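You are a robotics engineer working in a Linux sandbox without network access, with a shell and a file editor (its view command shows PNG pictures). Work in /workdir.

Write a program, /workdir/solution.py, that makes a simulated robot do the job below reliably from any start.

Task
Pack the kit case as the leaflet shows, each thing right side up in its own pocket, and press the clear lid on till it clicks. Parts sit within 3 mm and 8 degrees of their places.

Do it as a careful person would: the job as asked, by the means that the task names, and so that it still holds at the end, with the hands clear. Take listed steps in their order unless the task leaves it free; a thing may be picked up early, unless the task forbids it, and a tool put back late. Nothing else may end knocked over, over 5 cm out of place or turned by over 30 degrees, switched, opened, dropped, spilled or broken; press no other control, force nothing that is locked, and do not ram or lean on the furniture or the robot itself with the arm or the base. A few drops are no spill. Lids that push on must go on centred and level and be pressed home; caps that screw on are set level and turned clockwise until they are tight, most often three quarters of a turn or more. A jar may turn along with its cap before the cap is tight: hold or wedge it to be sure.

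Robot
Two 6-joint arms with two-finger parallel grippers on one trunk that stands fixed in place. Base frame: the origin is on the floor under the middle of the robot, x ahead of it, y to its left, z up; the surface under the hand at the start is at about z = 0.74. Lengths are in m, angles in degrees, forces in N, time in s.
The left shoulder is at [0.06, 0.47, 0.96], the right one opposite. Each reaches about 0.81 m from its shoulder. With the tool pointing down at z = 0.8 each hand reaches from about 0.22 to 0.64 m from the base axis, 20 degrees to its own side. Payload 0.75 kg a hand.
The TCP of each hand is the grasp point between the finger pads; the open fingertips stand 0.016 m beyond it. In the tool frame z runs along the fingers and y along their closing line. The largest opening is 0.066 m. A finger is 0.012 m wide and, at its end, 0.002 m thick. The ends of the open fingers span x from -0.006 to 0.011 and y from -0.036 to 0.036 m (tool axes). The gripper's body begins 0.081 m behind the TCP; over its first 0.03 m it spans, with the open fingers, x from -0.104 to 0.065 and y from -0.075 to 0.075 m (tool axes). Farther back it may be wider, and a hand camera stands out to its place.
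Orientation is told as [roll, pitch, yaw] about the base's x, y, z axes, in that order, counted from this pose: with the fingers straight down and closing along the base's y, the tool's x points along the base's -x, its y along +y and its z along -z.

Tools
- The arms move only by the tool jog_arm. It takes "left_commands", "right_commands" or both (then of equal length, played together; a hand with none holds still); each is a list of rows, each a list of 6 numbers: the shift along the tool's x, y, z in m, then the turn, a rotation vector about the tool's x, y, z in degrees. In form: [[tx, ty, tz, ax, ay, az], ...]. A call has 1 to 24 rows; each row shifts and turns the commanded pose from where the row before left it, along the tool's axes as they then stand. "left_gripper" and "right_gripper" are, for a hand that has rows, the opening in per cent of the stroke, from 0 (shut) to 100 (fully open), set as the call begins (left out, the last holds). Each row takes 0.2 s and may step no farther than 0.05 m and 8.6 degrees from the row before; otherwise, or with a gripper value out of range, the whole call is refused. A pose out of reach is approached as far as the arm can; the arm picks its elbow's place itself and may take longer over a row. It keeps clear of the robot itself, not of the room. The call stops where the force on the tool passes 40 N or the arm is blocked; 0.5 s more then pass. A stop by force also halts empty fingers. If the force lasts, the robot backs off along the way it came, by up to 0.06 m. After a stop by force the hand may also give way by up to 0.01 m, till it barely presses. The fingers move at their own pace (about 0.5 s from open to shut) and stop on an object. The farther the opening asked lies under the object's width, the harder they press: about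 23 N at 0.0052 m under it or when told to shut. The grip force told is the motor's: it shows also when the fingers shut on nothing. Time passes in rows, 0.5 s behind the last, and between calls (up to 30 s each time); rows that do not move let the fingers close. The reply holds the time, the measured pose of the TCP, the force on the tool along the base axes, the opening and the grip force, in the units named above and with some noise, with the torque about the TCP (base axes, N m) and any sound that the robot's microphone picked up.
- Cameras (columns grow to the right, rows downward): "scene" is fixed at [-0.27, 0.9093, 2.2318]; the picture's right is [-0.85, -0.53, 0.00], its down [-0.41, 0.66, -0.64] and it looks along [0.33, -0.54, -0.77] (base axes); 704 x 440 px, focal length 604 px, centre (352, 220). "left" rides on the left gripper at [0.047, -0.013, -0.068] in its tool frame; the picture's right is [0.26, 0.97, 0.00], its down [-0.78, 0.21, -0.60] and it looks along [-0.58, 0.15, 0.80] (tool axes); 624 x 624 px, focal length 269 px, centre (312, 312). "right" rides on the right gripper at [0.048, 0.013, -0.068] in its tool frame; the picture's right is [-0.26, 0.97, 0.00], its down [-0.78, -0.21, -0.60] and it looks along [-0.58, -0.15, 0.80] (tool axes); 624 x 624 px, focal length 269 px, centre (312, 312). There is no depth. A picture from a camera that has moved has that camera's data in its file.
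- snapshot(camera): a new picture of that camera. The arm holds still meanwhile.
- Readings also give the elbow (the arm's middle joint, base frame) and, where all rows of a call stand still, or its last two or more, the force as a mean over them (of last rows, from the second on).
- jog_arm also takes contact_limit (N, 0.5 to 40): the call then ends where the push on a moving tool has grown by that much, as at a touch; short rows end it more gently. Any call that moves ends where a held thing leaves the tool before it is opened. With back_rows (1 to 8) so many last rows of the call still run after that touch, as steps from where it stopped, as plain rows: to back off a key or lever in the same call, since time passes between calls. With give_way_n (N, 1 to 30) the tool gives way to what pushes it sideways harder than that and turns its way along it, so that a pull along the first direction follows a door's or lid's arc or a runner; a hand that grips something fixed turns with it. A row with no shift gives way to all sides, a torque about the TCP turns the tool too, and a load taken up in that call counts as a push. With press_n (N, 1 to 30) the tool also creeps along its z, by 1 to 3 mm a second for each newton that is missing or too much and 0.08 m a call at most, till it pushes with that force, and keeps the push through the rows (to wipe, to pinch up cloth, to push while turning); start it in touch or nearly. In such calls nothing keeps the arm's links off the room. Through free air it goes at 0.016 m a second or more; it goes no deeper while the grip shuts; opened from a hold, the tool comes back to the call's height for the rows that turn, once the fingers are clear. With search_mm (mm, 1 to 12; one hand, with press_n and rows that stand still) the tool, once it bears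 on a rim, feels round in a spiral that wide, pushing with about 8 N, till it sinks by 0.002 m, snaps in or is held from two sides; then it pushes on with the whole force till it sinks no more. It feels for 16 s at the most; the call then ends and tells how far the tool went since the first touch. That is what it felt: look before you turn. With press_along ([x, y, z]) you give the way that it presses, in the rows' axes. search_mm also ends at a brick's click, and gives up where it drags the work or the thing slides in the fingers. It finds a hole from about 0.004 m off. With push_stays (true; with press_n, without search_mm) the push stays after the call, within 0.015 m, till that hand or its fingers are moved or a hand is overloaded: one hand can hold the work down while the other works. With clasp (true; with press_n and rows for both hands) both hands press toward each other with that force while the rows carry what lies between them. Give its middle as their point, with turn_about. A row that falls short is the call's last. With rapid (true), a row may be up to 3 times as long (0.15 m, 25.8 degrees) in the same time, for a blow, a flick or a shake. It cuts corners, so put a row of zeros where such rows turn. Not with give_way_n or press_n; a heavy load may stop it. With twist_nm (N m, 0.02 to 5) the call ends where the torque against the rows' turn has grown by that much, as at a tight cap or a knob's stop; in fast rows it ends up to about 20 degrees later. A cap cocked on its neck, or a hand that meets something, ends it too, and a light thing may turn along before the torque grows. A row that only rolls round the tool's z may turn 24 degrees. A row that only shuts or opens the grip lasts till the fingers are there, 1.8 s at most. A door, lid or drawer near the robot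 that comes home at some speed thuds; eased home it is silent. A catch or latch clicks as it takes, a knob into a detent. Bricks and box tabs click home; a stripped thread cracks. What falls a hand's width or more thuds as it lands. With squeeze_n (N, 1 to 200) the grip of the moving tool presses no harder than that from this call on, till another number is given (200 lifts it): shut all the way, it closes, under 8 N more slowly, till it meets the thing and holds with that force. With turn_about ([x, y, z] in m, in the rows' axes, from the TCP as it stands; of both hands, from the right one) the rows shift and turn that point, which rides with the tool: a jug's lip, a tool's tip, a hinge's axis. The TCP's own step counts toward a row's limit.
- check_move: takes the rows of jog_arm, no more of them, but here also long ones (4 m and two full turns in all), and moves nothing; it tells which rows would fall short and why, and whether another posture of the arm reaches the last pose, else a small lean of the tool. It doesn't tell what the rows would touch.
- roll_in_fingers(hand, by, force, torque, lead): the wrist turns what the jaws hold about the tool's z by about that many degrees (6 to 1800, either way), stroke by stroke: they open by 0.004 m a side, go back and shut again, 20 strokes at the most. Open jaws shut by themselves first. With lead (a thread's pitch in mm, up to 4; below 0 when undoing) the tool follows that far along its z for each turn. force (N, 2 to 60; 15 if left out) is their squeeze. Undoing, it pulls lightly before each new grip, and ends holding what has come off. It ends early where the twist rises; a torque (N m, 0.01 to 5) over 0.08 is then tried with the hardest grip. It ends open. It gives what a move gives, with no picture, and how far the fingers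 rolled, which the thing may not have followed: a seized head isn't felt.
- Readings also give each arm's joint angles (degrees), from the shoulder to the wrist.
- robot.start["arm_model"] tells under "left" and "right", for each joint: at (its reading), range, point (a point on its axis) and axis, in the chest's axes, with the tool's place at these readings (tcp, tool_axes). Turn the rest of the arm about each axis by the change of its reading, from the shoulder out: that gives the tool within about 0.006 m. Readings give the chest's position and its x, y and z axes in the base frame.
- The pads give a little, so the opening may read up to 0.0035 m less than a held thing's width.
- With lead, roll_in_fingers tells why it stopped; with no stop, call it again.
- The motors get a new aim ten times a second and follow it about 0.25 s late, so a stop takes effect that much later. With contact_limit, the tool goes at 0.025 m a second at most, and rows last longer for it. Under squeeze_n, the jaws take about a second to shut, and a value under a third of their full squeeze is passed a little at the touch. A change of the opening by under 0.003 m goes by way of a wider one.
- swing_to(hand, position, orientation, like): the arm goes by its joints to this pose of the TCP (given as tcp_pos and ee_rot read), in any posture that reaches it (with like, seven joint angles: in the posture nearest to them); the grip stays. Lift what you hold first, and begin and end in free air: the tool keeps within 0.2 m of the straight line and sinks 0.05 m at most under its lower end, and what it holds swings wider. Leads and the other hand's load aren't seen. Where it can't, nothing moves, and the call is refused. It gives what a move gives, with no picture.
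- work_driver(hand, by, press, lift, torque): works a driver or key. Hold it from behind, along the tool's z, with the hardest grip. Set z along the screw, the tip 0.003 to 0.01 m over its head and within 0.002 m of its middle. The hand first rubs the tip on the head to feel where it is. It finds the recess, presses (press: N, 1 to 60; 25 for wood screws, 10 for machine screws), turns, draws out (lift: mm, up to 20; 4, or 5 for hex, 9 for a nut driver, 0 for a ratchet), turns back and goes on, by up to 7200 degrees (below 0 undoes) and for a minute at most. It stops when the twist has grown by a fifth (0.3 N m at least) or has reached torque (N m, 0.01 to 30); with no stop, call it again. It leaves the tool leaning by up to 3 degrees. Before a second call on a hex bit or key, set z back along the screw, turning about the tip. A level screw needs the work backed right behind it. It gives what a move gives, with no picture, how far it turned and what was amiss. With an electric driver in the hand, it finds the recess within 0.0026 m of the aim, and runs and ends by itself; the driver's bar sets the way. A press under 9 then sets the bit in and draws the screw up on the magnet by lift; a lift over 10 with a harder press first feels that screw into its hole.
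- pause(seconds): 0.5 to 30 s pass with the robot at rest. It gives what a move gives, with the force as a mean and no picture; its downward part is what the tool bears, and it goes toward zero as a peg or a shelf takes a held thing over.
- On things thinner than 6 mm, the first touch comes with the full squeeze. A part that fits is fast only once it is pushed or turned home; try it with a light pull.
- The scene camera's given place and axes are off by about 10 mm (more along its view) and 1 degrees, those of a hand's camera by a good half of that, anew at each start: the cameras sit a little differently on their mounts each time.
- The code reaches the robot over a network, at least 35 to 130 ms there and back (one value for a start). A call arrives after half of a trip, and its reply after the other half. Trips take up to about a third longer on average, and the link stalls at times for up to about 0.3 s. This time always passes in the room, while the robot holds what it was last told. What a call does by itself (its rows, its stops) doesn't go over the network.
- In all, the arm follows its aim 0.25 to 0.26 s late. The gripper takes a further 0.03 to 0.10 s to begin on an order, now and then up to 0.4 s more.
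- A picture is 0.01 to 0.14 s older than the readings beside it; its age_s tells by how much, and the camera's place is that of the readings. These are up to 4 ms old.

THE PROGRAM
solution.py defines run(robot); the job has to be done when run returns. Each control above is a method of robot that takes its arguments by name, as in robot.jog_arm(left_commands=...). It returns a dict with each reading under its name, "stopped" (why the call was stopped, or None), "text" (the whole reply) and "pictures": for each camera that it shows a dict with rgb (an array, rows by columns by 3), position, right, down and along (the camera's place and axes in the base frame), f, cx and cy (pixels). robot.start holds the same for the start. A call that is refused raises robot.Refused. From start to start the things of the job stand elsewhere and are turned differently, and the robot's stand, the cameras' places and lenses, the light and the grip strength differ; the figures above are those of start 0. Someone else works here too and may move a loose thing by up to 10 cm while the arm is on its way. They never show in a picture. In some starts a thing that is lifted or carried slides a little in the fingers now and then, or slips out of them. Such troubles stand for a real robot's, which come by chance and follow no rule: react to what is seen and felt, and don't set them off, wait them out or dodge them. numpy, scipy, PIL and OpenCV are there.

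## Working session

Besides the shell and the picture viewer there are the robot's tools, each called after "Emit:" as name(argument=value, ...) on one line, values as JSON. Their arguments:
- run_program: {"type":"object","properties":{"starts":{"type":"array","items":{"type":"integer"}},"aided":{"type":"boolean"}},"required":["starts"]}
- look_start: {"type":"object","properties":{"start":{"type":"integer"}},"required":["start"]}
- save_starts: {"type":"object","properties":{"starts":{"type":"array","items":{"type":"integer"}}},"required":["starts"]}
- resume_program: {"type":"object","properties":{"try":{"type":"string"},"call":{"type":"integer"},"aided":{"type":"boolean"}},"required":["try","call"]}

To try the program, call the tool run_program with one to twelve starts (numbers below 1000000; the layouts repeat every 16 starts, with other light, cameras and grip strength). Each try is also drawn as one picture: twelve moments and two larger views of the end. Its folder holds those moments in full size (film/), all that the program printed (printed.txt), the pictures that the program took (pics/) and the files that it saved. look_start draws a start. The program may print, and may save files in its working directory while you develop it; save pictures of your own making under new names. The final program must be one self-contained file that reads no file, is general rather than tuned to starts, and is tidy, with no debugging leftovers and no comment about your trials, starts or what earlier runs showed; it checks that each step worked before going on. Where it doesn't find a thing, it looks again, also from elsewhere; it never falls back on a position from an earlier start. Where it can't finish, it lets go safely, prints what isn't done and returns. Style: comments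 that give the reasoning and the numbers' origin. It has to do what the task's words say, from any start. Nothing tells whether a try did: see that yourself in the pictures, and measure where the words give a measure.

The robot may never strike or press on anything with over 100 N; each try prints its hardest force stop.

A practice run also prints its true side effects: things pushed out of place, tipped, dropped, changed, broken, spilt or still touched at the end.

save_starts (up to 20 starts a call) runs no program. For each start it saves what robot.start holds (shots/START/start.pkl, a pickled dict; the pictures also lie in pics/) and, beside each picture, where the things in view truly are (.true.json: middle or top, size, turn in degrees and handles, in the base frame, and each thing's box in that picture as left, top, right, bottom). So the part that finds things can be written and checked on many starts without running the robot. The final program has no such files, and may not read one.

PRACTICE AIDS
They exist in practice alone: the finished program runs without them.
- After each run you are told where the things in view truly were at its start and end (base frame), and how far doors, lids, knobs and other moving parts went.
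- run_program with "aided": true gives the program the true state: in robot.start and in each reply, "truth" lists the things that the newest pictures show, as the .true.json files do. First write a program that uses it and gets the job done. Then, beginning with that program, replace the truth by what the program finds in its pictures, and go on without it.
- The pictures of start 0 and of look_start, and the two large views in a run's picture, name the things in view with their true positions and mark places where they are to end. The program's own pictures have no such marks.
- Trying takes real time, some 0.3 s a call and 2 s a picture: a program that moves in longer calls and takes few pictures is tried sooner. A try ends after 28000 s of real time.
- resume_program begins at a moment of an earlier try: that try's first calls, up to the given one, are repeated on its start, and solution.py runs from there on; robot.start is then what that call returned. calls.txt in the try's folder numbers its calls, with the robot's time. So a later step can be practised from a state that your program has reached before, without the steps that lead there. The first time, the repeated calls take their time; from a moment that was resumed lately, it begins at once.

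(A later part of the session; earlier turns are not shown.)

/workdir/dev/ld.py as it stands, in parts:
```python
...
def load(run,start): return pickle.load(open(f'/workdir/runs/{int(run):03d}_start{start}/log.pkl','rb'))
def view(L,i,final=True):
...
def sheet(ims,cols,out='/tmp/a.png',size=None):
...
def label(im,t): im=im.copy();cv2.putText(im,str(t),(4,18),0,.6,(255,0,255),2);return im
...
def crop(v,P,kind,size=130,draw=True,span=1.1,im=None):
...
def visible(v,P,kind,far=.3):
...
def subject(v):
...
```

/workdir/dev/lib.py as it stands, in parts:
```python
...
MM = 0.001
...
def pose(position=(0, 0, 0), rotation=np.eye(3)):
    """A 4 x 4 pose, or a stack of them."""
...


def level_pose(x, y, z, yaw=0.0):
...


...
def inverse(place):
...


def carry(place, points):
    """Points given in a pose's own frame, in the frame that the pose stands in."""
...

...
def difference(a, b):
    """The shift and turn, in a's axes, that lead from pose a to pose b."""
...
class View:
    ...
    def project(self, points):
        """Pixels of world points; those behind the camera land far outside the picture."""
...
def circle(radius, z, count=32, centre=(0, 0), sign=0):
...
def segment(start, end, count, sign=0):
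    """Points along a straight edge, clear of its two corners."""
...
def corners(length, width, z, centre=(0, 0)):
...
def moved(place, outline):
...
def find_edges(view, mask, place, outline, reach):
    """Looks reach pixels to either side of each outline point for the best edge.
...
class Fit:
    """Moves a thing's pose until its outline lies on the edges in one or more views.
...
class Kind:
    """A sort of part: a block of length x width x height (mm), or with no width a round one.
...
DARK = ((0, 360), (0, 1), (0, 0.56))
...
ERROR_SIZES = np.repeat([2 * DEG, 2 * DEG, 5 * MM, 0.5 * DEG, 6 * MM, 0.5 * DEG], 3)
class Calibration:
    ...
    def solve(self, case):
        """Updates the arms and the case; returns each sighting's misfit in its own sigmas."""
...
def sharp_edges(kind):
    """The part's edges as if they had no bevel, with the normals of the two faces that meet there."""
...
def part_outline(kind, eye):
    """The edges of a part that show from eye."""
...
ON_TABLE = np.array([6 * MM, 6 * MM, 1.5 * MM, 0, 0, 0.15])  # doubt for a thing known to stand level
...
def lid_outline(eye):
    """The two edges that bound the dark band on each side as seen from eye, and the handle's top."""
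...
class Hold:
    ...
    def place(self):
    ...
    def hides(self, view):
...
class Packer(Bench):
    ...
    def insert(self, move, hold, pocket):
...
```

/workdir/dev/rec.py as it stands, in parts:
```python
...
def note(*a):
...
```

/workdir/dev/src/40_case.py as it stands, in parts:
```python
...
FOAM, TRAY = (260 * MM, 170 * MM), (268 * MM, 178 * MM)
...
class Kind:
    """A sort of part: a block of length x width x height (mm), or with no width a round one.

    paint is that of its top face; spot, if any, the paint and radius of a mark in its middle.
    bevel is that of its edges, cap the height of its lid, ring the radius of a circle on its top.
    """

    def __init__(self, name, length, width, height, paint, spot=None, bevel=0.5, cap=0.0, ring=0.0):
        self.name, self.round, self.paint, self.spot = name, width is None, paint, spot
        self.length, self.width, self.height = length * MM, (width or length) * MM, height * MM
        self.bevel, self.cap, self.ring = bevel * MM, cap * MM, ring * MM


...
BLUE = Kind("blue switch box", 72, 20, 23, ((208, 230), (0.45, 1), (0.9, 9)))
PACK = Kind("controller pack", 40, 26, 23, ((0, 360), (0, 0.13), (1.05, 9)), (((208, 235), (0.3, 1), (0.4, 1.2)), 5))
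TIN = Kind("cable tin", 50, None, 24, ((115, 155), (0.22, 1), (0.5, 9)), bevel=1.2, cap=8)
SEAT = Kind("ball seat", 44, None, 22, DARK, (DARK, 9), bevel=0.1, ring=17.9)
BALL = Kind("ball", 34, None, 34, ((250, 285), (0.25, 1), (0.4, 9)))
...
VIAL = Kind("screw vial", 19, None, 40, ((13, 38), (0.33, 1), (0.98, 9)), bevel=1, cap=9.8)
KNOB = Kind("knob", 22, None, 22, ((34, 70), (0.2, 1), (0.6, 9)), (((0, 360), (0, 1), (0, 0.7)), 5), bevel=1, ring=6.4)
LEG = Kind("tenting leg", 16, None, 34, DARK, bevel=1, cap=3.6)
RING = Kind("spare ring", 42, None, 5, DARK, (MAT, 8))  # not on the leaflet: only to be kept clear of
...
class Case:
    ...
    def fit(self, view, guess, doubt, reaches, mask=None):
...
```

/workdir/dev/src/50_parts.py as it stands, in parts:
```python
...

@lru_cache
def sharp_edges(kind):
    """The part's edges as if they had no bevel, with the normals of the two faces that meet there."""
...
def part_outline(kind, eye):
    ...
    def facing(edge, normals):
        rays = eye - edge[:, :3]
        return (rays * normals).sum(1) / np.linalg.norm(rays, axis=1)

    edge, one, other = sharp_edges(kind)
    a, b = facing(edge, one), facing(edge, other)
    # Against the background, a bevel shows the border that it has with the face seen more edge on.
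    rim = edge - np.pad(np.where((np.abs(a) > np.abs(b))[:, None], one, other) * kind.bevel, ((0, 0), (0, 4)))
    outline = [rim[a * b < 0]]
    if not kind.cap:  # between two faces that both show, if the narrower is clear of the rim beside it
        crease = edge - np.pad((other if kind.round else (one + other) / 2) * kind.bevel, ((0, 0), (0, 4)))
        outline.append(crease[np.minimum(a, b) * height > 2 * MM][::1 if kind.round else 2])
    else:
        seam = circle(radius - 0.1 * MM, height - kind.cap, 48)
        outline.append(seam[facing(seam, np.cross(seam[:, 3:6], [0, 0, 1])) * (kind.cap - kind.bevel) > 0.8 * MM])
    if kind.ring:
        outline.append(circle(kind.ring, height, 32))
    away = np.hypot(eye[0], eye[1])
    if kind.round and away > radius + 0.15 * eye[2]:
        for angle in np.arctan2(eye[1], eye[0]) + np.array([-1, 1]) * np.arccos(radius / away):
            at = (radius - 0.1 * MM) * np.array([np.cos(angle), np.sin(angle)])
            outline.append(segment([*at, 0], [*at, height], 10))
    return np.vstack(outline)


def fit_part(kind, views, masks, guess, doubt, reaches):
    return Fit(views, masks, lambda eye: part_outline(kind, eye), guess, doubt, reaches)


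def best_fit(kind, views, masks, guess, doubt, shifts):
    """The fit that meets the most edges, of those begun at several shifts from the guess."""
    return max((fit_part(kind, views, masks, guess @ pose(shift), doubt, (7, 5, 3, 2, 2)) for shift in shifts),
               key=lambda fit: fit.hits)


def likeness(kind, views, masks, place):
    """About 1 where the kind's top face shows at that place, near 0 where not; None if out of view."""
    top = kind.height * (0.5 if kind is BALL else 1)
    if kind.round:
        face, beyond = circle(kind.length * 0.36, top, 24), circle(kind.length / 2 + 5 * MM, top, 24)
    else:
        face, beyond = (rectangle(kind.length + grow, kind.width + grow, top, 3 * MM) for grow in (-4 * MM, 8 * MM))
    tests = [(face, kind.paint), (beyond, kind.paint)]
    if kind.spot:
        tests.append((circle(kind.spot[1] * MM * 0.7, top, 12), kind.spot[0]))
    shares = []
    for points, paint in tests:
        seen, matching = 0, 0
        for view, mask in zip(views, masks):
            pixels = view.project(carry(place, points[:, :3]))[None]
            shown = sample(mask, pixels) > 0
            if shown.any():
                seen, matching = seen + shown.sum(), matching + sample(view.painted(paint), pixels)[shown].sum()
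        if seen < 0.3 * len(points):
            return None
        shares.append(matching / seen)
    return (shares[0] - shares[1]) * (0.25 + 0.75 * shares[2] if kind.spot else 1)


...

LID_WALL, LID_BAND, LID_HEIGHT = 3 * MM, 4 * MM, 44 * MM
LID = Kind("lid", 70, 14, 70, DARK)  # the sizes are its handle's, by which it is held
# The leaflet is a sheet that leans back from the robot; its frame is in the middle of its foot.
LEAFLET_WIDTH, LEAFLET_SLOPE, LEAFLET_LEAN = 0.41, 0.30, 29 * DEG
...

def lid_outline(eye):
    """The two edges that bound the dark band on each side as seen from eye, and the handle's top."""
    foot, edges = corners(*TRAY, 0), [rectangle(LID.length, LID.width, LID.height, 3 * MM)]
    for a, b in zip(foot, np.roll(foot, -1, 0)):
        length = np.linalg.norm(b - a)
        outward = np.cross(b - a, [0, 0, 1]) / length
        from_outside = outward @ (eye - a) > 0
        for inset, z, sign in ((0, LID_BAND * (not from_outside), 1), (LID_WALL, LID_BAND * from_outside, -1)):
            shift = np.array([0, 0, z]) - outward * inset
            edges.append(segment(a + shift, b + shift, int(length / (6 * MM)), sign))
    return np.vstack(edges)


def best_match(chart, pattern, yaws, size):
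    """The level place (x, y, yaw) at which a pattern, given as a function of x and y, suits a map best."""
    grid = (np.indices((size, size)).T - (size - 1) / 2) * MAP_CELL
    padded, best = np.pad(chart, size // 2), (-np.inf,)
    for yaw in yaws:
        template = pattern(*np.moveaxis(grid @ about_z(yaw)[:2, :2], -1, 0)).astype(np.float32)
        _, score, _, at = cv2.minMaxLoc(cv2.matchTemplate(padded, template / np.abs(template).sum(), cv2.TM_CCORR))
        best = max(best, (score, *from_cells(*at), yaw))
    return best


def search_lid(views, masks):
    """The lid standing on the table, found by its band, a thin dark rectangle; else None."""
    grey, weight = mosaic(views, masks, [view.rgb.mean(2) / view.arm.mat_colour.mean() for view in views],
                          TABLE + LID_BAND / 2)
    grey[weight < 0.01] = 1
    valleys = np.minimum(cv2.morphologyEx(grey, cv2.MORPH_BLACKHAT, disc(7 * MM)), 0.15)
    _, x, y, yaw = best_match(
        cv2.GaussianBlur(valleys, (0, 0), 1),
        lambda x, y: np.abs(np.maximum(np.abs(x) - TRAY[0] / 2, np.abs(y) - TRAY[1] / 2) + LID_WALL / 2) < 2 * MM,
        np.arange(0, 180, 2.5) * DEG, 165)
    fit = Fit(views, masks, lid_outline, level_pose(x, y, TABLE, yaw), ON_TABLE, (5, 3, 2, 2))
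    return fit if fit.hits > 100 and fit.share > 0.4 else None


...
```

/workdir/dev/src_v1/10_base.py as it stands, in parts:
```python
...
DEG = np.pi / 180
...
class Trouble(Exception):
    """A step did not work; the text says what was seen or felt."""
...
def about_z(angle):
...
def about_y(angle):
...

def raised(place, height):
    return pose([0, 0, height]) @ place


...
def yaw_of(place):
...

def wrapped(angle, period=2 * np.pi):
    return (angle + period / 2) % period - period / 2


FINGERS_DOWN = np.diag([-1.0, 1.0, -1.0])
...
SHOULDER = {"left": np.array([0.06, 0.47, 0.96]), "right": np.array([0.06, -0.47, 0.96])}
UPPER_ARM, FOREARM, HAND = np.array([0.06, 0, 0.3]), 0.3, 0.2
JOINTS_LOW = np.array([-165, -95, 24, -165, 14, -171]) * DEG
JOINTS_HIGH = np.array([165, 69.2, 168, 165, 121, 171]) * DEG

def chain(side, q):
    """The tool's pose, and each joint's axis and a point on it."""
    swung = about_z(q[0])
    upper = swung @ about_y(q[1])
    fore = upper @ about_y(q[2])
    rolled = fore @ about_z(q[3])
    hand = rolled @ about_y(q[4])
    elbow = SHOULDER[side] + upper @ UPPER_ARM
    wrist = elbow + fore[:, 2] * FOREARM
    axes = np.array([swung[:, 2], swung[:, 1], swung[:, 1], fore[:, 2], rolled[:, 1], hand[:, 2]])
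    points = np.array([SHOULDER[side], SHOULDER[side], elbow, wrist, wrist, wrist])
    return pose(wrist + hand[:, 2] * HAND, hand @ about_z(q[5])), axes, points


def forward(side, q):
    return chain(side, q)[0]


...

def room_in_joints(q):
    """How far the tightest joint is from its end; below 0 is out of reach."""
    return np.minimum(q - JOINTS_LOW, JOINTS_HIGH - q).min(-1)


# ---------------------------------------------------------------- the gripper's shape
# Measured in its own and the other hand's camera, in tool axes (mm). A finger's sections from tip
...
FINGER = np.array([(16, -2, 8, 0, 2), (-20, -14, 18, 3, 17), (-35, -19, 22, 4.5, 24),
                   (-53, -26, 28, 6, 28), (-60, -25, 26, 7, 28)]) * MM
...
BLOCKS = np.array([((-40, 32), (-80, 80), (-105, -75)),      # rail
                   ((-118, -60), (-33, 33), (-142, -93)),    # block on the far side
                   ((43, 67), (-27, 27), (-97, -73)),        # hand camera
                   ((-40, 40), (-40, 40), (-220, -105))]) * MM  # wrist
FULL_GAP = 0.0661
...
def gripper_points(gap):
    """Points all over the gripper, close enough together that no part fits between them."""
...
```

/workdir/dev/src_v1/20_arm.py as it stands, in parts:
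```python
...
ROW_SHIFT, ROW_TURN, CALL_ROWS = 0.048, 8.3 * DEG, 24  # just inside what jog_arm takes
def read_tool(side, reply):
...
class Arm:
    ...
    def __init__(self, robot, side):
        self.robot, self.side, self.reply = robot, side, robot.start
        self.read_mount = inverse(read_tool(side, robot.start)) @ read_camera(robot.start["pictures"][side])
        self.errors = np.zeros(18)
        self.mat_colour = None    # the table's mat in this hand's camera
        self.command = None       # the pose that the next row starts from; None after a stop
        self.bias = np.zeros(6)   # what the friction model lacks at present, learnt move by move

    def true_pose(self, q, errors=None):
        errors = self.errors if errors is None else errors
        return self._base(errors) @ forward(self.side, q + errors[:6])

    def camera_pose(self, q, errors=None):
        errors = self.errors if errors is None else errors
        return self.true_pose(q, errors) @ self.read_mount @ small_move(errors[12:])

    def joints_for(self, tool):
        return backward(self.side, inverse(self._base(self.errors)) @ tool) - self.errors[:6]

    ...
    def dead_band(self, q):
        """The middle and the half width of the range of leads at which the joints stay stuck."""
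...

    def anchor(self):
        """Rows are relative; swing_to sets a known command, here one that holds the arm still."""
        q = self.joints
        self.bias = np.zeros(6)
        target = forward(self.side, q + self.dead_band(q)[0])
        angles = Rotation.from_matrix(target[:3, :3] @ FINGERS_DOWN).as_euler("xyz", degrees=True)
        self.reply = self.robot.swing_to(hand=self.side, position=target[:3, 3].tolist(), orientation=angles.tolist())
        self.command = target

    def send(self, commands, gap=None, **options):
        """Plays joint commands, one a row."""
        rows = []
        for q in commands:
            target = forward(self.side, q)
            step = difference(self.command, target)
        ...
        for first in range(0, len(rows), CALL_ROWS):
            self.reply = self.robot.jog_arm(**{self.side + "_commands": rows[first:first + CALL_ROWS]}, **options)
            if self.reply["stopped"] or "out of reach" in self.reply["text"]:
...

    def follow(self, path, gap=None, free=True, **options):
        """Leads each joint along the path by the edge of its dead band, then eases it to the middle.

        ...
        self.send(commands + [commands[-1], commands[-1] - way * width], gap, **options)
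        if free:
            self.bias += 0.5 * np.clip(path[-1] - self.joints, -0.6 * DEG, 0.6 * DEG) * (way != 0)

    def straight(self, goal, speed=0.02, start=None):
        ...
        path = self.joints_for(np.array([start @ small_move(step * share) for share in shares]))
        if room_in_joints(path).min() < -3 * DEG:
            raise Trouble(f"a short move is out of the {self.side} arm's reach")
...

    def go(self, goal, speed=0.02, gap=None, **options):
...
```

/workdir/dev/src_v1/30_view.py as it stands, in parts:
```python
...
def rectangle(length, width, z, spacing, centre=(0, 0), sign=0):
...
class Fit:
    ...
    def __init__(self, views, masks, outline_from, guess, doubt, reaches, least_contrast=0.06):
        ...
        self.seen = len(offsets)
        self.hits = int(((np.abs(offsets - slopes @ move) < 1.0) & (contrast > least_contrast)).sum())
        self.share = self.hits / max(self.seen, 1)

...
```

```bash
cd /workdir; cat > dev/t29.py <<'EOF'
from ld import *
L=load(17,44);ims=[]
for i in (194,195,198,199):
    v=view(L,i);k,P=subject(v);im=v.rgb.copy()
    for p in v.project(carry(P,part_outline(k,(inverse(P)@v.camera)[:3,3])[:,:3])).round().astype(int):
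        if 0<=p[0]<624 and 0<=p[1]<624: cv2.circle(im,tuple(p.tolist()),1,(255,0,255),-1)
    ims.append(label(im,i))
sheet(ims,2)
EOF
cd dev; python t29.py; grep -A16 "^lid" ../runs/017_start44/notes.txt | tail -3 | cut -c1-100; tail -22 ../runs/017_start44/notes.txt | cut -c1-200
```

```text
   sink 1 [-1.3 1.1 -5.9] [-2.2, -2.6, -5.2]
   ATTEMPT lid 0 1
   deep [1.4 -0.9 -6.9 -0.1 -0.2 0.0]  -0.2991, 1.1512]
   case 198 407 0.61 [0.0 0.1 0.0] [-0.5 -0.0 0.0]
   line [-0.4 -1.2 0.7] 2.76
   line [0.2 -0.6 -0.5] 3.16
   line [0.1 0.8 0.5] 3.16
   line [-0.3 -0.9 0.2] 3.56
   sink 0 [0.1 0.1 -1.2] [1.7, 1.8, -1.6]
   sink 1 [-1.3 1.1 -5.9] [-2.2, -2.6, -5.2]
   ATTEMPT lid 0 1
   deep [1.4 -0.9 -6.9 -0.1 -0.2 0.0]  -0.2991, 1.1512]
right joints allow a turn about the tool's z of: [220.0, -130.0]
chest position: [-0.0001, -0.0, 0.9602]
chest axes: [[1.0, 0.0, 0.0002], [0.0, 1.0, 0.0001], [-0.0002, -0.0001, 1.0]]
   hand 199 57 / 115 [-0.1 -0.4 0.1] [-0.4 0.2 0.0] | 57 / 114 [-0.3 -0.4 0.1] [-0.4 0.2 -0.0] gap 15.50
   press 8 [0.7 -0.7 -8.4 -0.1 -0.3 -0.1] [2.2, 3.5, 10.2] {'stopped': None, 'time': 900.2, 'heard': 'snap'} ], [-0.0003, -0.0001, 1.0]]
heard: snap 
   hand 200 35 / 116 [-0.1 -0.4 -0.2] [-0.4 0.2 0.0] | 56 / 113 [-2.3 1.2 3.7] [0.1 0.2 -0.1] gap 15.50
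   press 15 [1.0 -1.0 -8.5 -0.3 -0.5 -0.1] [-1.1, -1.7, 16.9] {'stopped': None, 'time': 903.0} ], [-0.0005, -0.0002, 1.0]] 
   hand 201 34 / 116 [-0.2 -0.2 -0.1] [-0.2 0.2 0.1] | 57 / 115 [1.6 -0.3 0.4] [-0.4 0.4 0.1] gap 15.50
   press 22 [1.3 -1.4 -8.5 -0.4 -0.7 -0.1] [-6.0, -7.1, 24.3] {'stopped': None, 'time': 905.8} ], [-0.0007, -0.0003, 1.0]] 
   hand 202 41 / 116 [-0.1 -0.1 0.0] [-0.1 0.2 0.0] | 55 / 115 [1.4 -0.2 0.4] [-0.3 0.6 0.1] gap 15.50
   press 30 [1.8 -1.8 -8.5 -0.6 -0.8 -0.2] [-10.4, -11.7, 30.8] {'stopped': None, 'time': 908.7} ], [-0.0008, -0.0003, 1.0]] 
   hand 203 46 / 116 [-0.1 0.0 0.1] [-0.0 0.2 0.1] | 54 / 115 [1.2 -0.0 0.5] [-0.2 0.8 0.1] gap 15.50
```

View /tmp/a.png

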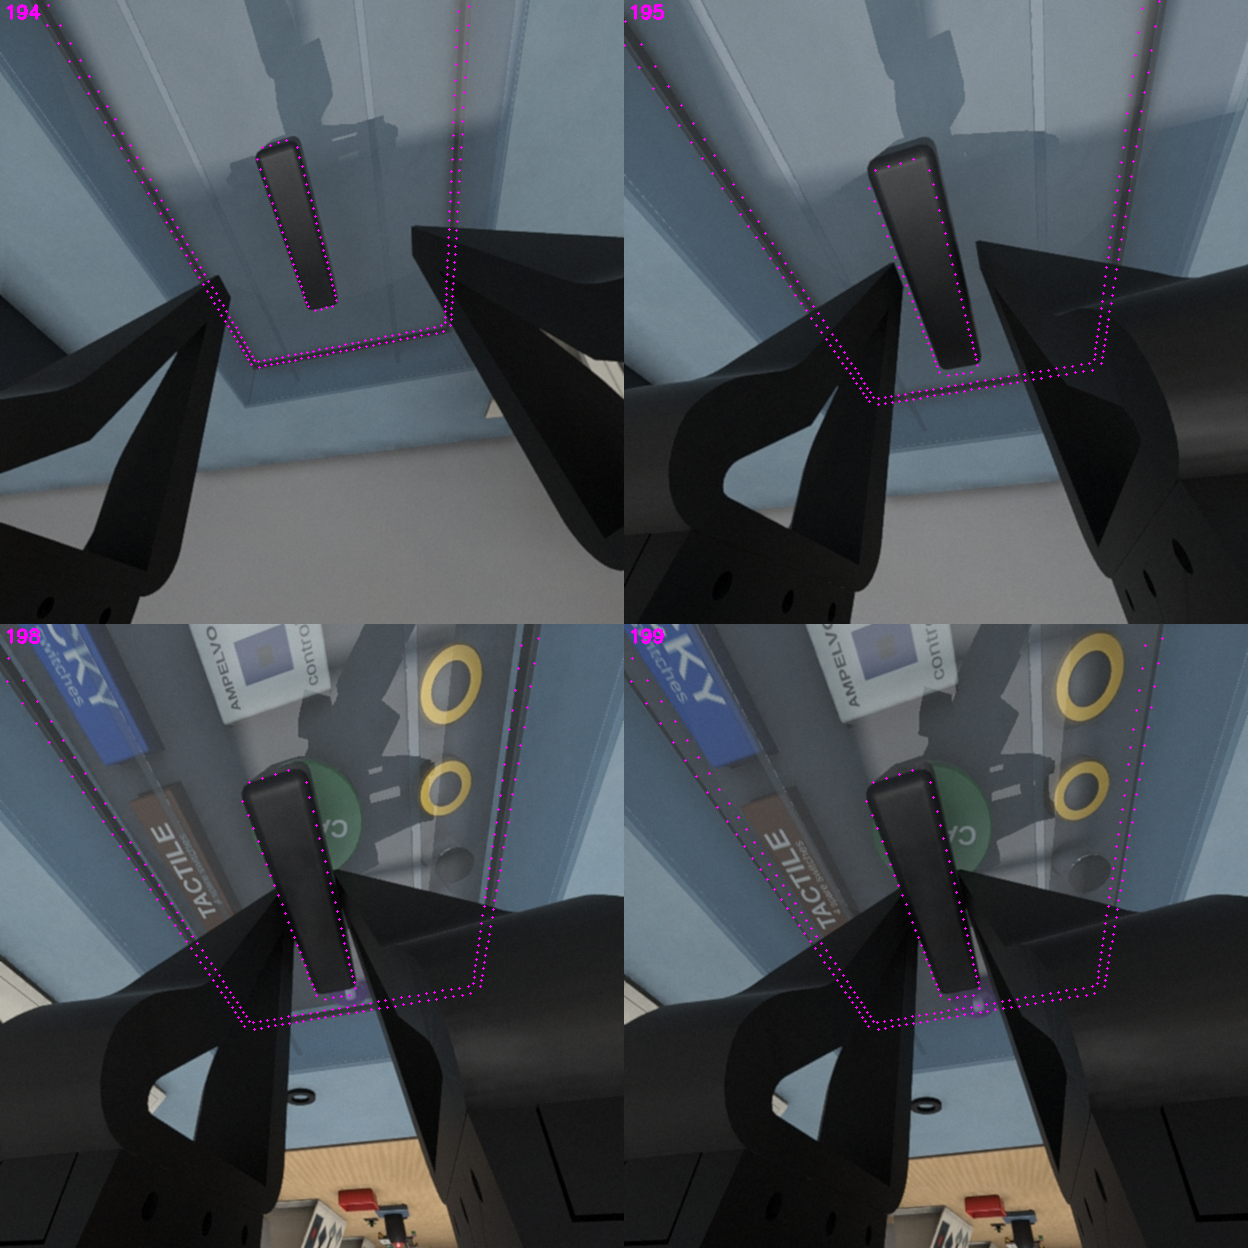

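```bash
cd /workdir; cat > dev/t30.py <<'EOF'
from ld import *
def band(eye): 
    o=lid_outline(eye); return o[o[:,2]<.01]
ims=[];S=[]
for run,s,ids in ((17,44,(194,195)),(17,33,None)):
    L=load(run,s)
    ids=[i for i,d in enumerate(L['views']) if d['state'].get('part',[0])[0]=='lid' and d['tag']=='take'][:2]
    P=L['views'][ids[0]]['state']['part'][1]
    V=[view(L,i) for i,d in enumerate(L['views']) if d['tag'] in('calibrate','sight','survey')and i<40]+[view(L,i) for i in ids]
    f=Fit(V,[v.open for v in V],band,P,ON_TABLE,(4,3,2,2));print(f.hits,f.share,difference(P,f.place)*1e3,f.place[2,3])
    P=f.place
    for v in V:
        H=P@pose([0,0,.044]);k=Kind('h',70,14,26,DARK)
        if visible(v,H,k,.35) or v.index in ids:
            ims.append(label(crop(v,H,k,300,span=.9),f'{s}:{v.index}'));S.append((v,P))
sheet(ims[:12],4)
EOF
cd dev; python t30.py
```

```text
3367 0.8587095128793675 [ 0.19 -0.33  1.92  0.    0.    1.8 ] 0.7419173880594689
2911 0.8054786939679026 [0.09 0.06 1.51 0.   0.   0.19] 0.7415079789307105
```

View /tmp/a.png

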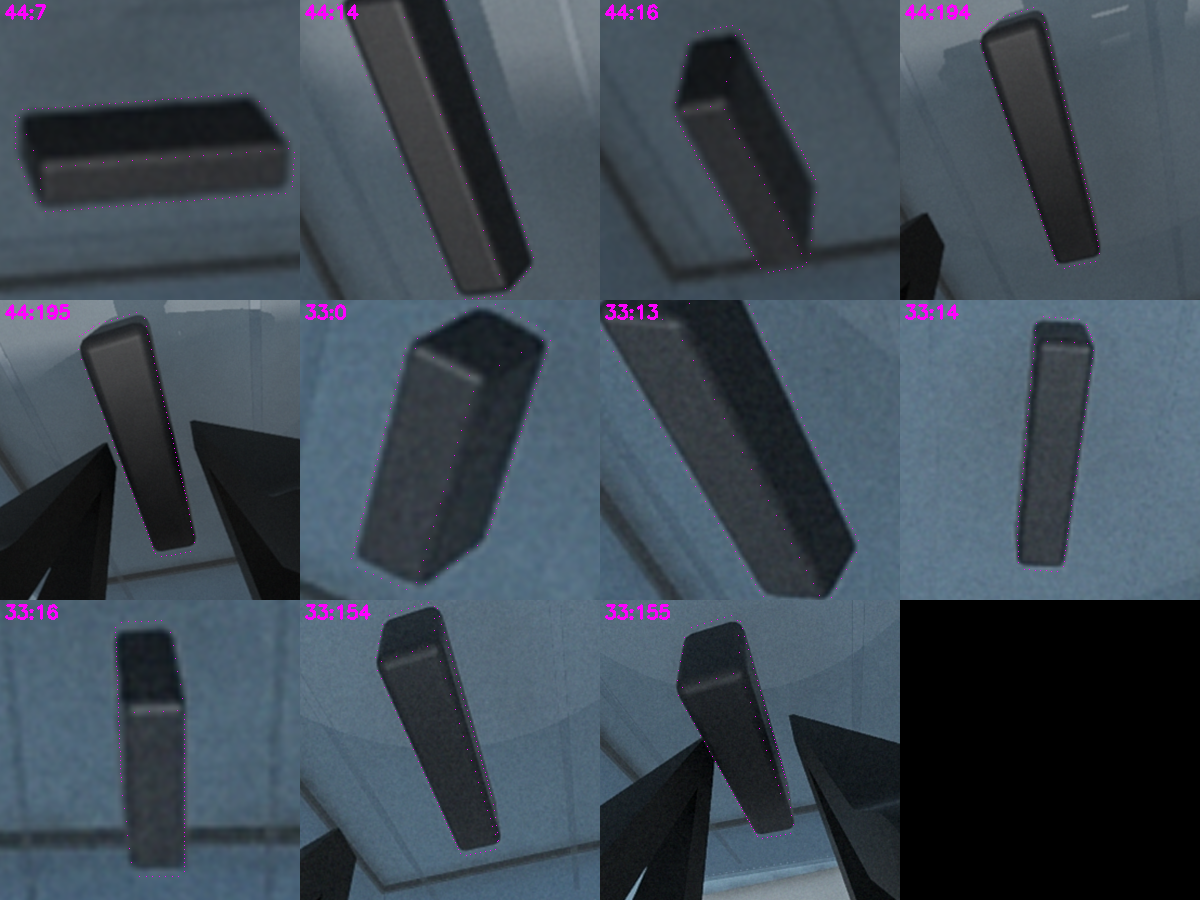

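```bash
cd /workdir; cat > dev/t31.py <<'EOF'
from ld import *
def band(eye,p):
    foot,edges=corners(p[0]*MM,p[1]*MM,p[4]*MM),[]
    for a,b in zip(foot,np.roll(foot,-1,0)):
        length=np.linalg.norm(b-a);outward=np.cross(b-a,[0,0,1])/length;fo=outward@(eye-a)>0
        for inset,z,sign in ((0,p[3]*MM*(not fo),1),(p[2]*MM,p[3]*MM*fo,-1)):
            sh=np.array([0,0,z])-outward*inset;edges.append(segment(a+sh,b+sh,36,sign))
    return np.vstack(edges)
def handle(eye,p):
    k=Kind('h',70,16,26,DARK);e,one,other=sharp_edges(k);e=e.copy()
    e[:,:3]*=[p[5]/70,p[6]/16,(p[8]-p[7])/26];e[:,2]+=p[7]*MM
    r=eye-e[:,:3];r/=np.linalg.norm(r,axis=1,keepdims=True);a,b=(r*one).sum(1),(r*other).sum(1)
    n=one*abs(b)[:,None]+other*abs(a)[:,None];n/=np.linalg.norm(n,axis=1,keepdims=True)
    foot=e[:,2]<p[7]*MM+1e-5
    e[:,:3]+=(n-one-other)*p[9]*MM*np.where(foot,p[10],1)[:,None]
    return e,a*b<0
D=[]
for run,s in ((17,44),(17,33),(17,35),(17,40),(17,45),(17,38)):
    L=load(run,s);P=[d['state']['lid'] for d in L['views'] if d['state']['lid'] is not None][0]
    ids=[i for i,d in enumerate(L['views']) if d['state'].get('part',[0])[0]=='lid' and d['tag']=='take'][:2]
    V=[view(L,i) for i,d in enumerate(L['views']) if d['tag'] in('calibrate','sight')and i<40]+[view(L,i) for i in ids]
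    V=[v for v in V if np.linalg.norm(v.camera[:2,3]-P[:2,3])<.3];D.append([V,P]);del L
p=np.array([268,178,3,4,.5,70,16,44.5,70.5,2,1.]);x=np.r_[p,np.zeros(3*len(D))]
for it,reach in enumerate((4,3,2,2,2)):
    J=[];R=[];T=[]
    for n,(V,P) in enumerate(D):
        for v in V:
            def pts(x):
                Q=P@level_pose(x[11+3*n]*MM,x[12+3*n]*MM,0,x[13+3*n]*MM*5);eye=(inverse(Q)@v.camera)[:3,3]
                b=band(eye,x);h,m=handle(eye,x);return moved(Q,np.vstack([b,h])),np.r_[np.ones(len(b),bool),m]
            o,m=pts(x);W,N,off,con=find_edges(v,v.open,np.eye(4),o[m],reach)
            idx=np.flatnonzero(m)[[np.abs(o[m][:,:3]-w).sum(1).argmin() for w in W]] if len(W) else []
            if not len(W):continue
            j=np.zeros((len(W),len(x)));u=v.project(W)
            for k in list(range(11))+[11+3*n,12+3*n,13+3*n]:
                y=x.copy();y[k]+=.01;j[:,k]=((v.project(pts(y)[0][idx,:3])-u)*N).sum(1)/.01
            g=con>.08;J.append(j[g]);R.append(off[g]);T.append(idx[g]>=288)
    J=np.vstack(J);R=np.concatenate(R);T=np.concatenate(T);d=np.zeros(len(x))
    for _ in range(5):
        w=1/(1+((R-J@d)/.6)**2)**2;d=np.linalg.solve(J.T@(J*w[:,None])+np.eye(len(x))*.5,J.T@(w*R))
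    x+=d;print(x[:11],'med',np.median(abs(R-J@d)[~T]),np.median(abs(R-J@d)[T]))
EOF
cd dev; python t31.py
```

```text
[268.54 178.53   3.39   3.19   2.03  69.64  15.63  46.81  70.72   2.9    1.06] med 0.3930825090669436 0.23870561480097963
[268.48 178.32   3.31   3.59   2.15  69.4   15.47  48.11  70.74   2.49   0.69] med 0.3232023068642244 0.2096299118278798
[268.4  178.24   3.23   3.72   2.17  69.25  15.38  48.29  70.68   2.14   0.64] med 0.2881953799291256 0.20273187546211088
[268.37 178.23   3.22   3.74   2.19  69.2   15.36  48.28  70.68   2.06   0.67] med 0.2915232069986259 0.2024828388373406
[268.36 178.23   3.21   3.75   2.19  69.19  15.36  48.27  70.69   2.05   0.69] med 0.2921690784447755 0.2010488401716674
```

```bash
cd /workdir; grep -h -A1 "STOP" runs/01[3-8]*/notes.txt | cut -c1-330 | head -20; grep -h "TROUBLE" runs/01[3-8]*/notes.txt | sort | uniq -c; python - <<'EOF'
import json,glob
for f in glob.glob('/workdir/shots/1/pics/*scene.true.json')[:1]:
    d=json.load(open(f));d=d if isinstance(d,list) else d.get('things',d)
    for t in d: print({k:v for k,v in t.items() if k!='box'})
EOF
```

```text
STOP None time: 441.4
left_tcp_pos: [0.2462, 0.2193, 0.7908]
--
STOP None time: 497.2
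left_tcp_pos: [0.2466, 0.2195, 0.787]
--
STOP None time: 552.9
left_tcp_pos: [0.2464, 0.2191, 0.779]
--
STOP None time: 608.7
left_tcp_pos: [0.2464, 0.2205, 0.783]
--
STOP None time: 664.6
left_tcp_pos: [0.2457, 0.2212, 0.7876]
--
STOP None time: 720.6
left_tcp_pos: [0.2457, 0.2194, 0.7789]
--
STOP None time: 772.5
left_tcp_pos: [0.2272, 0.2523, 0.7906]
      2 TROUBLE a short move is out of the left arm's reach
      1 TROUBLE a short move is out of the right arm's reach
      4 TROUBLE no brown switch box is in reach
      4 TROUBLE no cable tin is in reach
      2 TROUBLE no controller pack is in reach
      4 TROUBLE no knob is in reach
      2 TROUBLE no red switch box is in reach
      4 TROUBLE no screw vial is in reach
      2 TROUBLE no tenting leg is in reach
      1 TROUBLE the ball seat is not where it was
      1 TROUBLE the brown switch box does not go in
      2 TROUBLE the case is not where it was
      1 TROUBLE the controller pack is not where it was
      2 TROUBLE the knob does not go in
      1 TROUBLE the knob does not go into its pocket
      1 TROUBLE the knob is not where it was
      9 TROUBLE the left arm stopped short: out of reach
      1 TROUBLE the red switch box does not go in
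      1 TROUBLE the right arm has no clear way
      2 TROUBLE the right arm stopped short: stopped in row 5 (right hand): the force on the tool passed its limit at 40 N (the readings are from after the stop); the commanded pose is now the measured one
      1 TROUBLE the screw vial does not go in
      1 TROUBLE the tenting leg does not go in
{'name': 'kit case', 'centre': [0.418, 0.03, 0.751], 'size': [0.268, 0.178, 0.022], 'yaw': -90.0, 'tilt': 0, 'foot_top_z': [0.74, 0.762]}
{'name': 'red switch box', 'centre': [0.336, -0.303, 0.751], 'size': [0.072, 0.02, 0.023], 'yaw': -178.0, 'tilt': 0, 'foot_top_z': [0.74, 0.763]}
{'name': 'brown switch box', 'centre': [0.368, -0.163, 0.751], 'size': [0.072, 0.02, 0.023], 'yaw': -28.0, 'tilt': 0, 'foot_top_z': [0.74, 0.763]}
{'name': 'blue switch box', 'centre': [0.273, -0.003, 0.751], 'size': [0.072, 0.02, 0.023], 'yaw': 125.0, 'tilt': 0, 'foot_top_z': [0.74, 0.763]}
{'name': 'white controller pack', 'centre': [0.318, -0.236, 0.751], 'size': [0.026, 0.04, 0.023], 'yaw': -102.0, 'tilt': 0, 'foot_top_z': [0.74, 0.763]}
{'name': 'white controller pack', 'centre': [0.311, -0.399, 0.751], 'size': [0.026, 0.04, 0.023], 'yaw': -1.0, 'tilt': 0, 'foot_top_z': [0.74, 0.763]}
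{'name': 'purple ball', 'centre': [0.57, 0.363, 0.757], 'size': [0.034, 0.034, 0.034], 'yaw': 133.0, 'tilt': 0, 'foot_top_z': [0.74, 0.774]}
{'name': 'black ball seat', 'centre': [0.354, 0.264, 0.751], 'size': [0.044, 0.044, 0.022], 'yaw': 111.0, 'tilt': 0, 'foot_top_z': [0.74, 0.762]}
{'name': 'cable tin', 'centre': [0.565, -0.076, 0.752], 'size': [0.05, 0.05, 0.024], 'yaw': -94.0, 'tilt': 0, 'foot_top_z': [0.74, 0.764]}
{'name': 'tenting leg', 'centre': [0.475, 0.362, 0.757], 'size': [0.016, 0.016, 0.034], 'yaw': 48.0, 'tilt': 0, 'foot_top_z': [0.74, 0.774]}
{'name': 'tenting leg', 'centre': [0.456, 0.276, 0.757], 'size': [0.016, 0.016, 0.034], 'yaw': 128.0, 'tilt': 0, 'foot_top_z': [0.74, 0.774]}
{'name': 'tenting leg', 'centre': [0.43, 0.209, 0.757], 'size': [0.016, 0.016, 0.034], 'yaw': -146.0, 'tilt': 0, 'foot_top_z': [0.74, 0.774]}
{'name': 'tenting leg', 'centre': [0.324, 0.193, 0.757], 'size': [0.016, 0.016, 0.034], 'yaw': -164.0, 'tilt': 0, 'foot_top_z': [0.74, 0.774]}
{'name': 'brass knob', 'centre': [0.256, 0.125, 0.751], 'size': [0.022, 0.022, 0.022], 'yaw': 36.0, 'tilt': 0, 'foot_top_z': [0.74, 0.762]}
{'name': 'brass knob', 'centre': [0.241, 0.255, 0.751], 'size': [0.022, 0.022, 0.022], 'yaw': 124.0, 'tilt': 0, 'foot_top_z': [0.74, 0.762]}
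{'name': 'screw vial', 'centre': [0.536, 0.199, 0.76], 'size': [0.019, 0.019, 0.04], 'yaw': 50.0, 'tilt': 0, 'foot_top_z': [0.74, 0.78]}
```

```bash
cd /workdir; rm -rf dev/src_v2; cp -r dev/src dev/src_v2; python - <<'EOF'
import re
def sub(f,a,b,n=1):
    s=open(f).read();assert s.count(a)>=1,(f,a);open(f,'w').write(s.replace(a,b) if n==0 else s.replace(a,b,n))
f='dev/src/10_base.py'
sub(f,'''def raised(place, height):
    return pose([0, 0, height]) @ place
''','''def raised(place, height):
    return pose(np.multiply.outer(height, [0, 0, 1.0])) @ place
''')
sub(f,'''def wrapped(angle, period=2 * np.pi):
    return (angle + period / 2) % period - period / 2
''','''def lean_of(place):
    return np.arccos(np.clip(place[2, 2], -1, 1))


def grid(*axes):
    """All combinations of shifts along x, y and z, given in mm."""
    return np.stack(np.meshgrid(*axes), -1).reshape(-1, 3) * MM
''')
s=open(f).read();a=s.index('def chain');b=s.index('def forward')
open(f,'w').write(s[:a]+'''def chain(side, q):
    """The tool's pose, and each joint's axis and a point on it; q may be a stack of postures."""
    swung = about_z(q[..., 0])
    upper = swung @ about_y(q[..., 1])
    fore = upper @ about_y(q[..., 2])
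    rolled = fore @ about_z(q[..., 3])
    hand = rolled @ about_y(q[..., 4])
    elbow = SHOULDER[side] + upper @ UPPER_ARM
    wrist = elbow + fore[..., 2] * FOREARM
    axes = np.array([swung[..., 2], swung[..., 1], swung[..., 1], fore[..., 2], rolled[..., 1], hand[..., 2]])
    points = np.array(np.broadcast_arrays(SHOULDER[side], SHOULDER[side], elbow, wrist, wrist, wrist))
    return pose(wrist + hand[..., 2] * HAND, hand @ about_z(q[..., 5])), axes, points


'''+s[b:])
sub(f,'''def room_in_joints(q):
    """How far the tightest joint is from its end; below 0 is out of reach."""
    return np.minimum(q - JOINTS_LOW, JOINTS_HIGH - q).min(-1)


''','')
open(f,'a').write('''

STAND_FRONT, STAND_TOP = 0.188, 0.912  # where check_move finds the robot's stand, and 12 mm to spare


def leeway(side, q):
    """How far the joints may turn till one ends or the hand meets the stand; below 0 is out of reach."""
    points = carry(forward(side, q), gripper_points(FULL_GAP)[::-3][:90])
    clear = np.maximum(points[..., 0] - STAND_FRONT, points[..., 2] - STAND_TOP).min(-1)
    return np.minimum(np.minimum(q - JOINTS_LOW, JOINTS_HIGH - q).min(-1), clear / HAND)
''')
EOF
cd dev; cat src/10_base.py > /tmp/b.py; python - <<'EOF'
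import sys;sys.path.insert(0,'/tmp')
from b import *
P=gripper_points(FULL_GAP);print(len(P),(P[:,2]<-.07).sum())
EOF
grep -h misfit ../runs/017*/notes.txt | grep -v misfits | awk '{print $NF}' | sort -n | tail -3; grep -h misfits ../runs/017*/notes.txt | tr -d '[]' | tr ' ' '\n' | sort -n | tail -3; python - <<'EOF'
from ld import *
for s in (33,34,35,38,40,42,44,45):
    L=load(17,s);print(s,[abs(e/ERROR_SIZES).max().round(1) for e in L['errors'].values()],L['case'][:2,3],yaw_of(L['case'])/DEG)
EOF
```

```text
576 216
5.62
5.62
5.62
5.0
5.6
5.6
33 [np.float64(1.6), np.float64(0.8)] [0.41 0.03] -90.12736736063698
34 [np.float64(1.6), np.float64(2.5)] [ 0.48 -0.06] -173.50641721503487
35 [np.float64(1.7), np.float64(1.3)] [ 0.49 -0.12] 0.821489864031443
38 [np.float64(1.9), np.float64(1.5)] [ 0.47 -0.07] -83.37800465706691
40 [np.float64(2.0), np.float64(1.9)] [ 0.48 -0.04] -86.9478906582319
42 [np.float64(1.2), np.float64(2.0)] [ 0.41 -0.12] -90.4546677063965
44 [np.float64(1.8), np.float64(0.9)] [ 0.41 -0.11] -89.40944234645575
45 [np.float64(1.6), np.float64(1.0)] [ 0.47 -0.11] -89.3902487248577
```

```bash
cd /workdir; python - <<'EOF'
def sub(f,a,b):
    s=open(f).read();assert s.count(a)==1,(f,a,s.count(a));open(f,'w').write(s.replace(a,b))
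def cut(f,a,b,new):
    s=open(f).read();i=s.index(a);j=s.index(b,i) if b else len(s);open(f,'w').write(s[:i]+new+s[j:])
f='dev/src/10_base.py'
cut(f,'@lru_cache\ndef gripper_points','STAND_FRONT','''def block_points(block):
    """Points round the two faces of a block that lie across the fingers."""
    xs, ys = (np.linspace(low, high, int((high - low) / 0.012) + 2) for low, high in block[:2])
    return [(x, y, z) for z in block[2] for x in xs for y in ys if x in (xs[0], xs[-1]) or y in (ys[0], ys[-1])]


HOUSING = np.vstack([block_points(block) for block in BLOCKS])


@lru_cache
def gripper_points(gap):
    """Points all over the gripper, close enough together that no part fits between them."""
    points = []
    for z in np.r_[16:-20:-4, -20:-61:-8] * MM:
        x0, x1, y0, y1 = (np.interp(-z, -FINGER[:, 0], FINGER[:, k]) for k in range(1, 5))
        points += [(x, sign * (gap / 2 + y), z) for x in np.linspace(x0, x1, 4)
                   for y in (y0, (y0 + y1) / 2, y1) for sign in (-1, 1)]
    return np.vstack([points, HOUSING])


''')
sub(f,'gripper_points(FULL_GAP)[::-3][:90]','HOUSING[::2]')

f='dev/src/20_arm.py'
sub(f,'''        self.command = None       # the pose''','''        self.hold = None          # what the fingers hold
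        self.sounds = ""          # all that was heard during this arm's calls
        self.command = None       # the pose''')
sub(f,'''    def anchor(self):''','''    def call(self, control, **arguments):
        try:
            self.reply = control(**arguments)
        except self.robot.Refused as refusal:
            raise Trouble(f"the {self.side} arm refused: {refusal}") from None
        self.sounds += str(self.reply.get("heard", ""))
        if self.reply["stopped"] or "out of reach" in self.reply["text"]:
            self.command = None
            note('   STOP', self.reply['stopped'], self.reply['text'].split('chest axes')[-1][60:400], self.reply['text'].split('time:')[0][:200])  # dev
        if self.reply["stopped"]:
            raise Trouble(f"the {self.side} arm {self.reply['stopped']}")

    def anchor(self):''')
cut(f,'        q = self.joints\n        self.bias','    def send','''        self.bias = np.zeros(6)
        q = self.joints
        target = forward(self.side, np.clip(q + self.dead_band(q)[0], JOINTS_LOW - 2 * DEG, JOINTS_HIGH))
        angles = Rotation.from_matrix(target[:3, :3] @ FINGERS_DOWN).as_euler("xyz", degrees=True)
        try:
            self.call(self.robot.swing_to, hand=self.side, position=target[:3, 3].tolist(), orientation=angles.tolist())
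            self.command = target
        except Trouble:
            note('   ANCHOR FAILED')  # dev
            self.command = read_tool(self.side, self.reply)  # near enough: the next move's error is learnt

''')
sub(f,'"""Plays joint commands, one a row."""','"""Plays joint commands, one a row, as far as they are in reach."""')
cut(f,'            self.reply = self.robot.jog_arm','    def follow','''            if self.command is not None:
                self.call(self.robot.jog_arm, **{self.side + "_commands": rows[first:first + CALL_ROWS]}, **options)

''')
sub(f,'''        if free:
''','''        if free and self.command is not None:
''')
cut(f,'        if room_in_joints(path)','    def go(','''        return list(np.clip(path, JOINTS_LOW - 3 * DEG, JOINTS_HIGH + 0.8 * DEG))

''')
open(f,'a').write('''
    def relax(self):
        """Takes all push out of the joints, where they stand."""
        q = self.joints
        if self.command is None:
            self.anchor()
        else:
            self.send([q + self.dead_band(q)[0]])
''')

f='dev/src/30_view.py'
sub(f,'''        self.hits = int(((np.abs(offsets - slopes @ move) < 1.0) & (contrast > least_contrast)).sum())
''','''        misses = np.abs(offsets - slopes @ move)[contrast > least_contrast]
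        self.hits = int((misses < 1.0).sum())
        self.closeness = np.exp(-(misses / 0.8) ** 2).sum() / max(self.seen, 1)
''')

f='dev/src/40_case.py'
sub(f,'''    bevel is that of its edges, cap the height of its lid, ring the radius of a circle on its top.
''','''    bevel is that of its edges, cap the height of its lid; mark is a circle (radius) or a rectangle
    (length and width) in the middle of its top.
''')
sub(f,'cap=0.0, ring=0.0):','cap=0.0, mark=()):')
sub(f,'self.bevel, self.cap, self.ring = bevel * MM, cap * MM, ring * MM','self.bevel, self.cap, self.mark = bevel * MM, cap * MM, np.multiply(mark, MM)')
sub(f,'(((208, 235), (0.3, 1), (0.4, 1.2)), 5))','(((208, 235), (0.3, 1), (0.4, 1.2)), 5),\n            mark=(16.4, 10.1))')
sub(f,'ring=17.9','mark=(17.9,)')
sub(f,'(((0, 360), (0, 1), (0, 0.7)), 5), bevel=1, ring=6.4)','(((0, 360), (0, 1), (0, 0.7)), 5),\n            bevel=1, mark=(6.4,))')

f='dev/src/50_parts.py'
sub(f,'''    outline = [rim[a * b < 0]]
''','''    outline = [rim[a * b < 0]]
    if kind is HANDLE:  # well rounded and of one colour: it shows no other edges
        return outline[0]
''')
sub(f,'''    if kind.ring:
        outline.append(circle(kind.ring, height, 32))
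''','''    if len(kind.mark):
        outline.append(circle(*kind.mark, height, 32) if kind.round else rectangle(*kind.mark, height, 2 * MM))
''')
cut(f,'def fit_part','def best_fit','''def fit_part(kind, views, masks, guess, doubt, reaches, sunk=0.0):
    """sunk is how much of the part's foot a pocket hides."""
    def shown(eye):
        outline = part_outline(kind, eye)
        return outline[outline[:, 2] > sunk - 0.1 * MM]

    return Fit(views, masks, shown, guess, doubt, reaches)


''')
cut(f,'def best_fit','def likeness','''def best_fit(kind, views, masks, guess, doubt, shifts, sunk=0.0):
    """The closest of the fits begun at several shifts from the guess."""
    return max((fit_part(kind, views, masks, guess @ pose(shift), doubt, (7, 5, 3, 2, 2), sunk) for shift in shifts),
               key=lambda fit: fit.closeness)


''')
cut(f,'LID_WALL, LID_BAND','# The leaflet is','''LID_WALL, LID_HEIGHT = 3.2 * MM, 47.6 * MM
BAND_LOW, BAND_HIGH = 1.6 * MM, 5.4 * MM
HANDLE = Kind("handle", 69.4, 15.5, 22.5, DARK, bevel=1.2)
LID = Kind("lid", 70, 17, 70, DARK)  # as the fingers know it: by its handle
''')
cut(f,'def lid_outline','def best_match','''def lid_outline(eye):
    """The two edges that bound the dark band on each side as seen from eye, and the handle's rim."""
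    top = pose([0, 0, LID_HEIGHT])
    foot, edges = corners(*TRAY, 0), [moved(top, part_outline(HANDLE, eye - top[:3, 3]))]
    for a, b in zip(foot, np.roll(foot, -1, 0)):
        length = np.linalg.norm(b - a)
        outward = np.cross(b - a, [0, 0, 1]) / length
        heights = (BAND_LOW, BAND_HIGH) if outward @ (eye - a) > 0 else (BAND_HIGH, BAND_LOW)
        for inset, z, sign in zip((0, LID_WALL), heights, (1, -1)):
            shift = np.array([0, 0, z]) - outward * inset
            edges.append(segment(a + shift, b + shift, int(length / (6 * MM)), sign))
    return np.vstack(edges)


''')
sub(f,'TABLE + LID_BAND / 2)','TABLE + (BAND_LOW + BAND_HIGH) / 2)')
f='dev/src/60_scene.py'
s=open(f).read().replace('LID_BAND','BAND_HIGH');open(f,'w').write(s)
EOF
cat dev/t15.py | head -20; ls dev/data -la
```

```text
import sys;sys.path.insert(0,'dev')
from ld import *
def matcol(L,V):
    col={}
    for side in SIDES:
        c=[]
        for v in V:
            if v.arm.side==side:
                u=v.project(carry(L['case'],rectangle(.33,.24,-.022,.005)[:,:3]))[None];c.append(sample(v.rgb,u)[sample(v.open,u)>0])
        col[side]=np.median(np.vstack(c),0)
    return col
if __name__=='__main__':
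  S={};cols=[]
  for s in (33,34,35,36,38,39,40,41,42,43,44,45):
    L=load(12,s);V=[view(L,i) for i in range(len(L['views']))];col=matcol(L,V);cols+=list(col.values())
    for v in V:v.hsv=cv2.cvtColor((v.rgb/col[v.arm.side]*[.76,.91,1]).astype(np.float32),cv2.COLOR_RGB2HSV)
    def add(n,W,X):
        for v in W:
            c=np.median(sample((v.rgb/col[v.arm.side]*[.76,.91,1]).astype(np.float32),v.project(X)[None])[0],0);h=cv2.cvtColor(c[None,None],cv2.COLOR_RGB2HSV)[0,0];h[0]=(h[0]+40)%360-40;S.setdefault(n,[]).append(h)
    for kind,P in true_parts(s,L):
total 407816
drwxr-xr-x 2 agent agent     4096 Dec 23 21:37 .
drwxr-xr-x 6 agent agent     4096 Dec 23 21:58 ..
-rw-r--r-- 1 agent agent 17008949 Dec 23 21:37 ball seat.pkl
-rw-r--r-- 1 agent agent 17668681 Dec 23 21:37 ball.pkl
-rw-r--r-- 1 agent agent 19147740 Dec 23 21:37 blue switch box.pkl
-rw-r--r-- 1 agent agent 38620523 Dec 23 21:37 brown switch box.pkl
-rw-r--r-- 1 agent agent 35032336 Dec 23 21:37 cable tin.pkl
-rw-r--r-- 1 agent agent 62969328 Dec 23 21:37 controller pack.pkl
-rw-r--r-- 1 agent agent 58927053 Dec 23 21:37 knob.pkl
-rw-r--r-- 1 agent agent 16071991 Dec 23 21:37 lid.pkl
-rw-r--r-- 1 agent agent 15270432 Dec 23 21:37 lube pot.pkl
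-rw-r--r-- 1 agent agent 27598300 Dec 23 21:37 red switch box.pkl
-rw-r--r-- 1 agent agent 39747166 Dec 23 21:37 screw vial.pkl
-rw-r--r-- 1 agent agent 69507666 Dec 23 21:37 tenting leg.pkl
```

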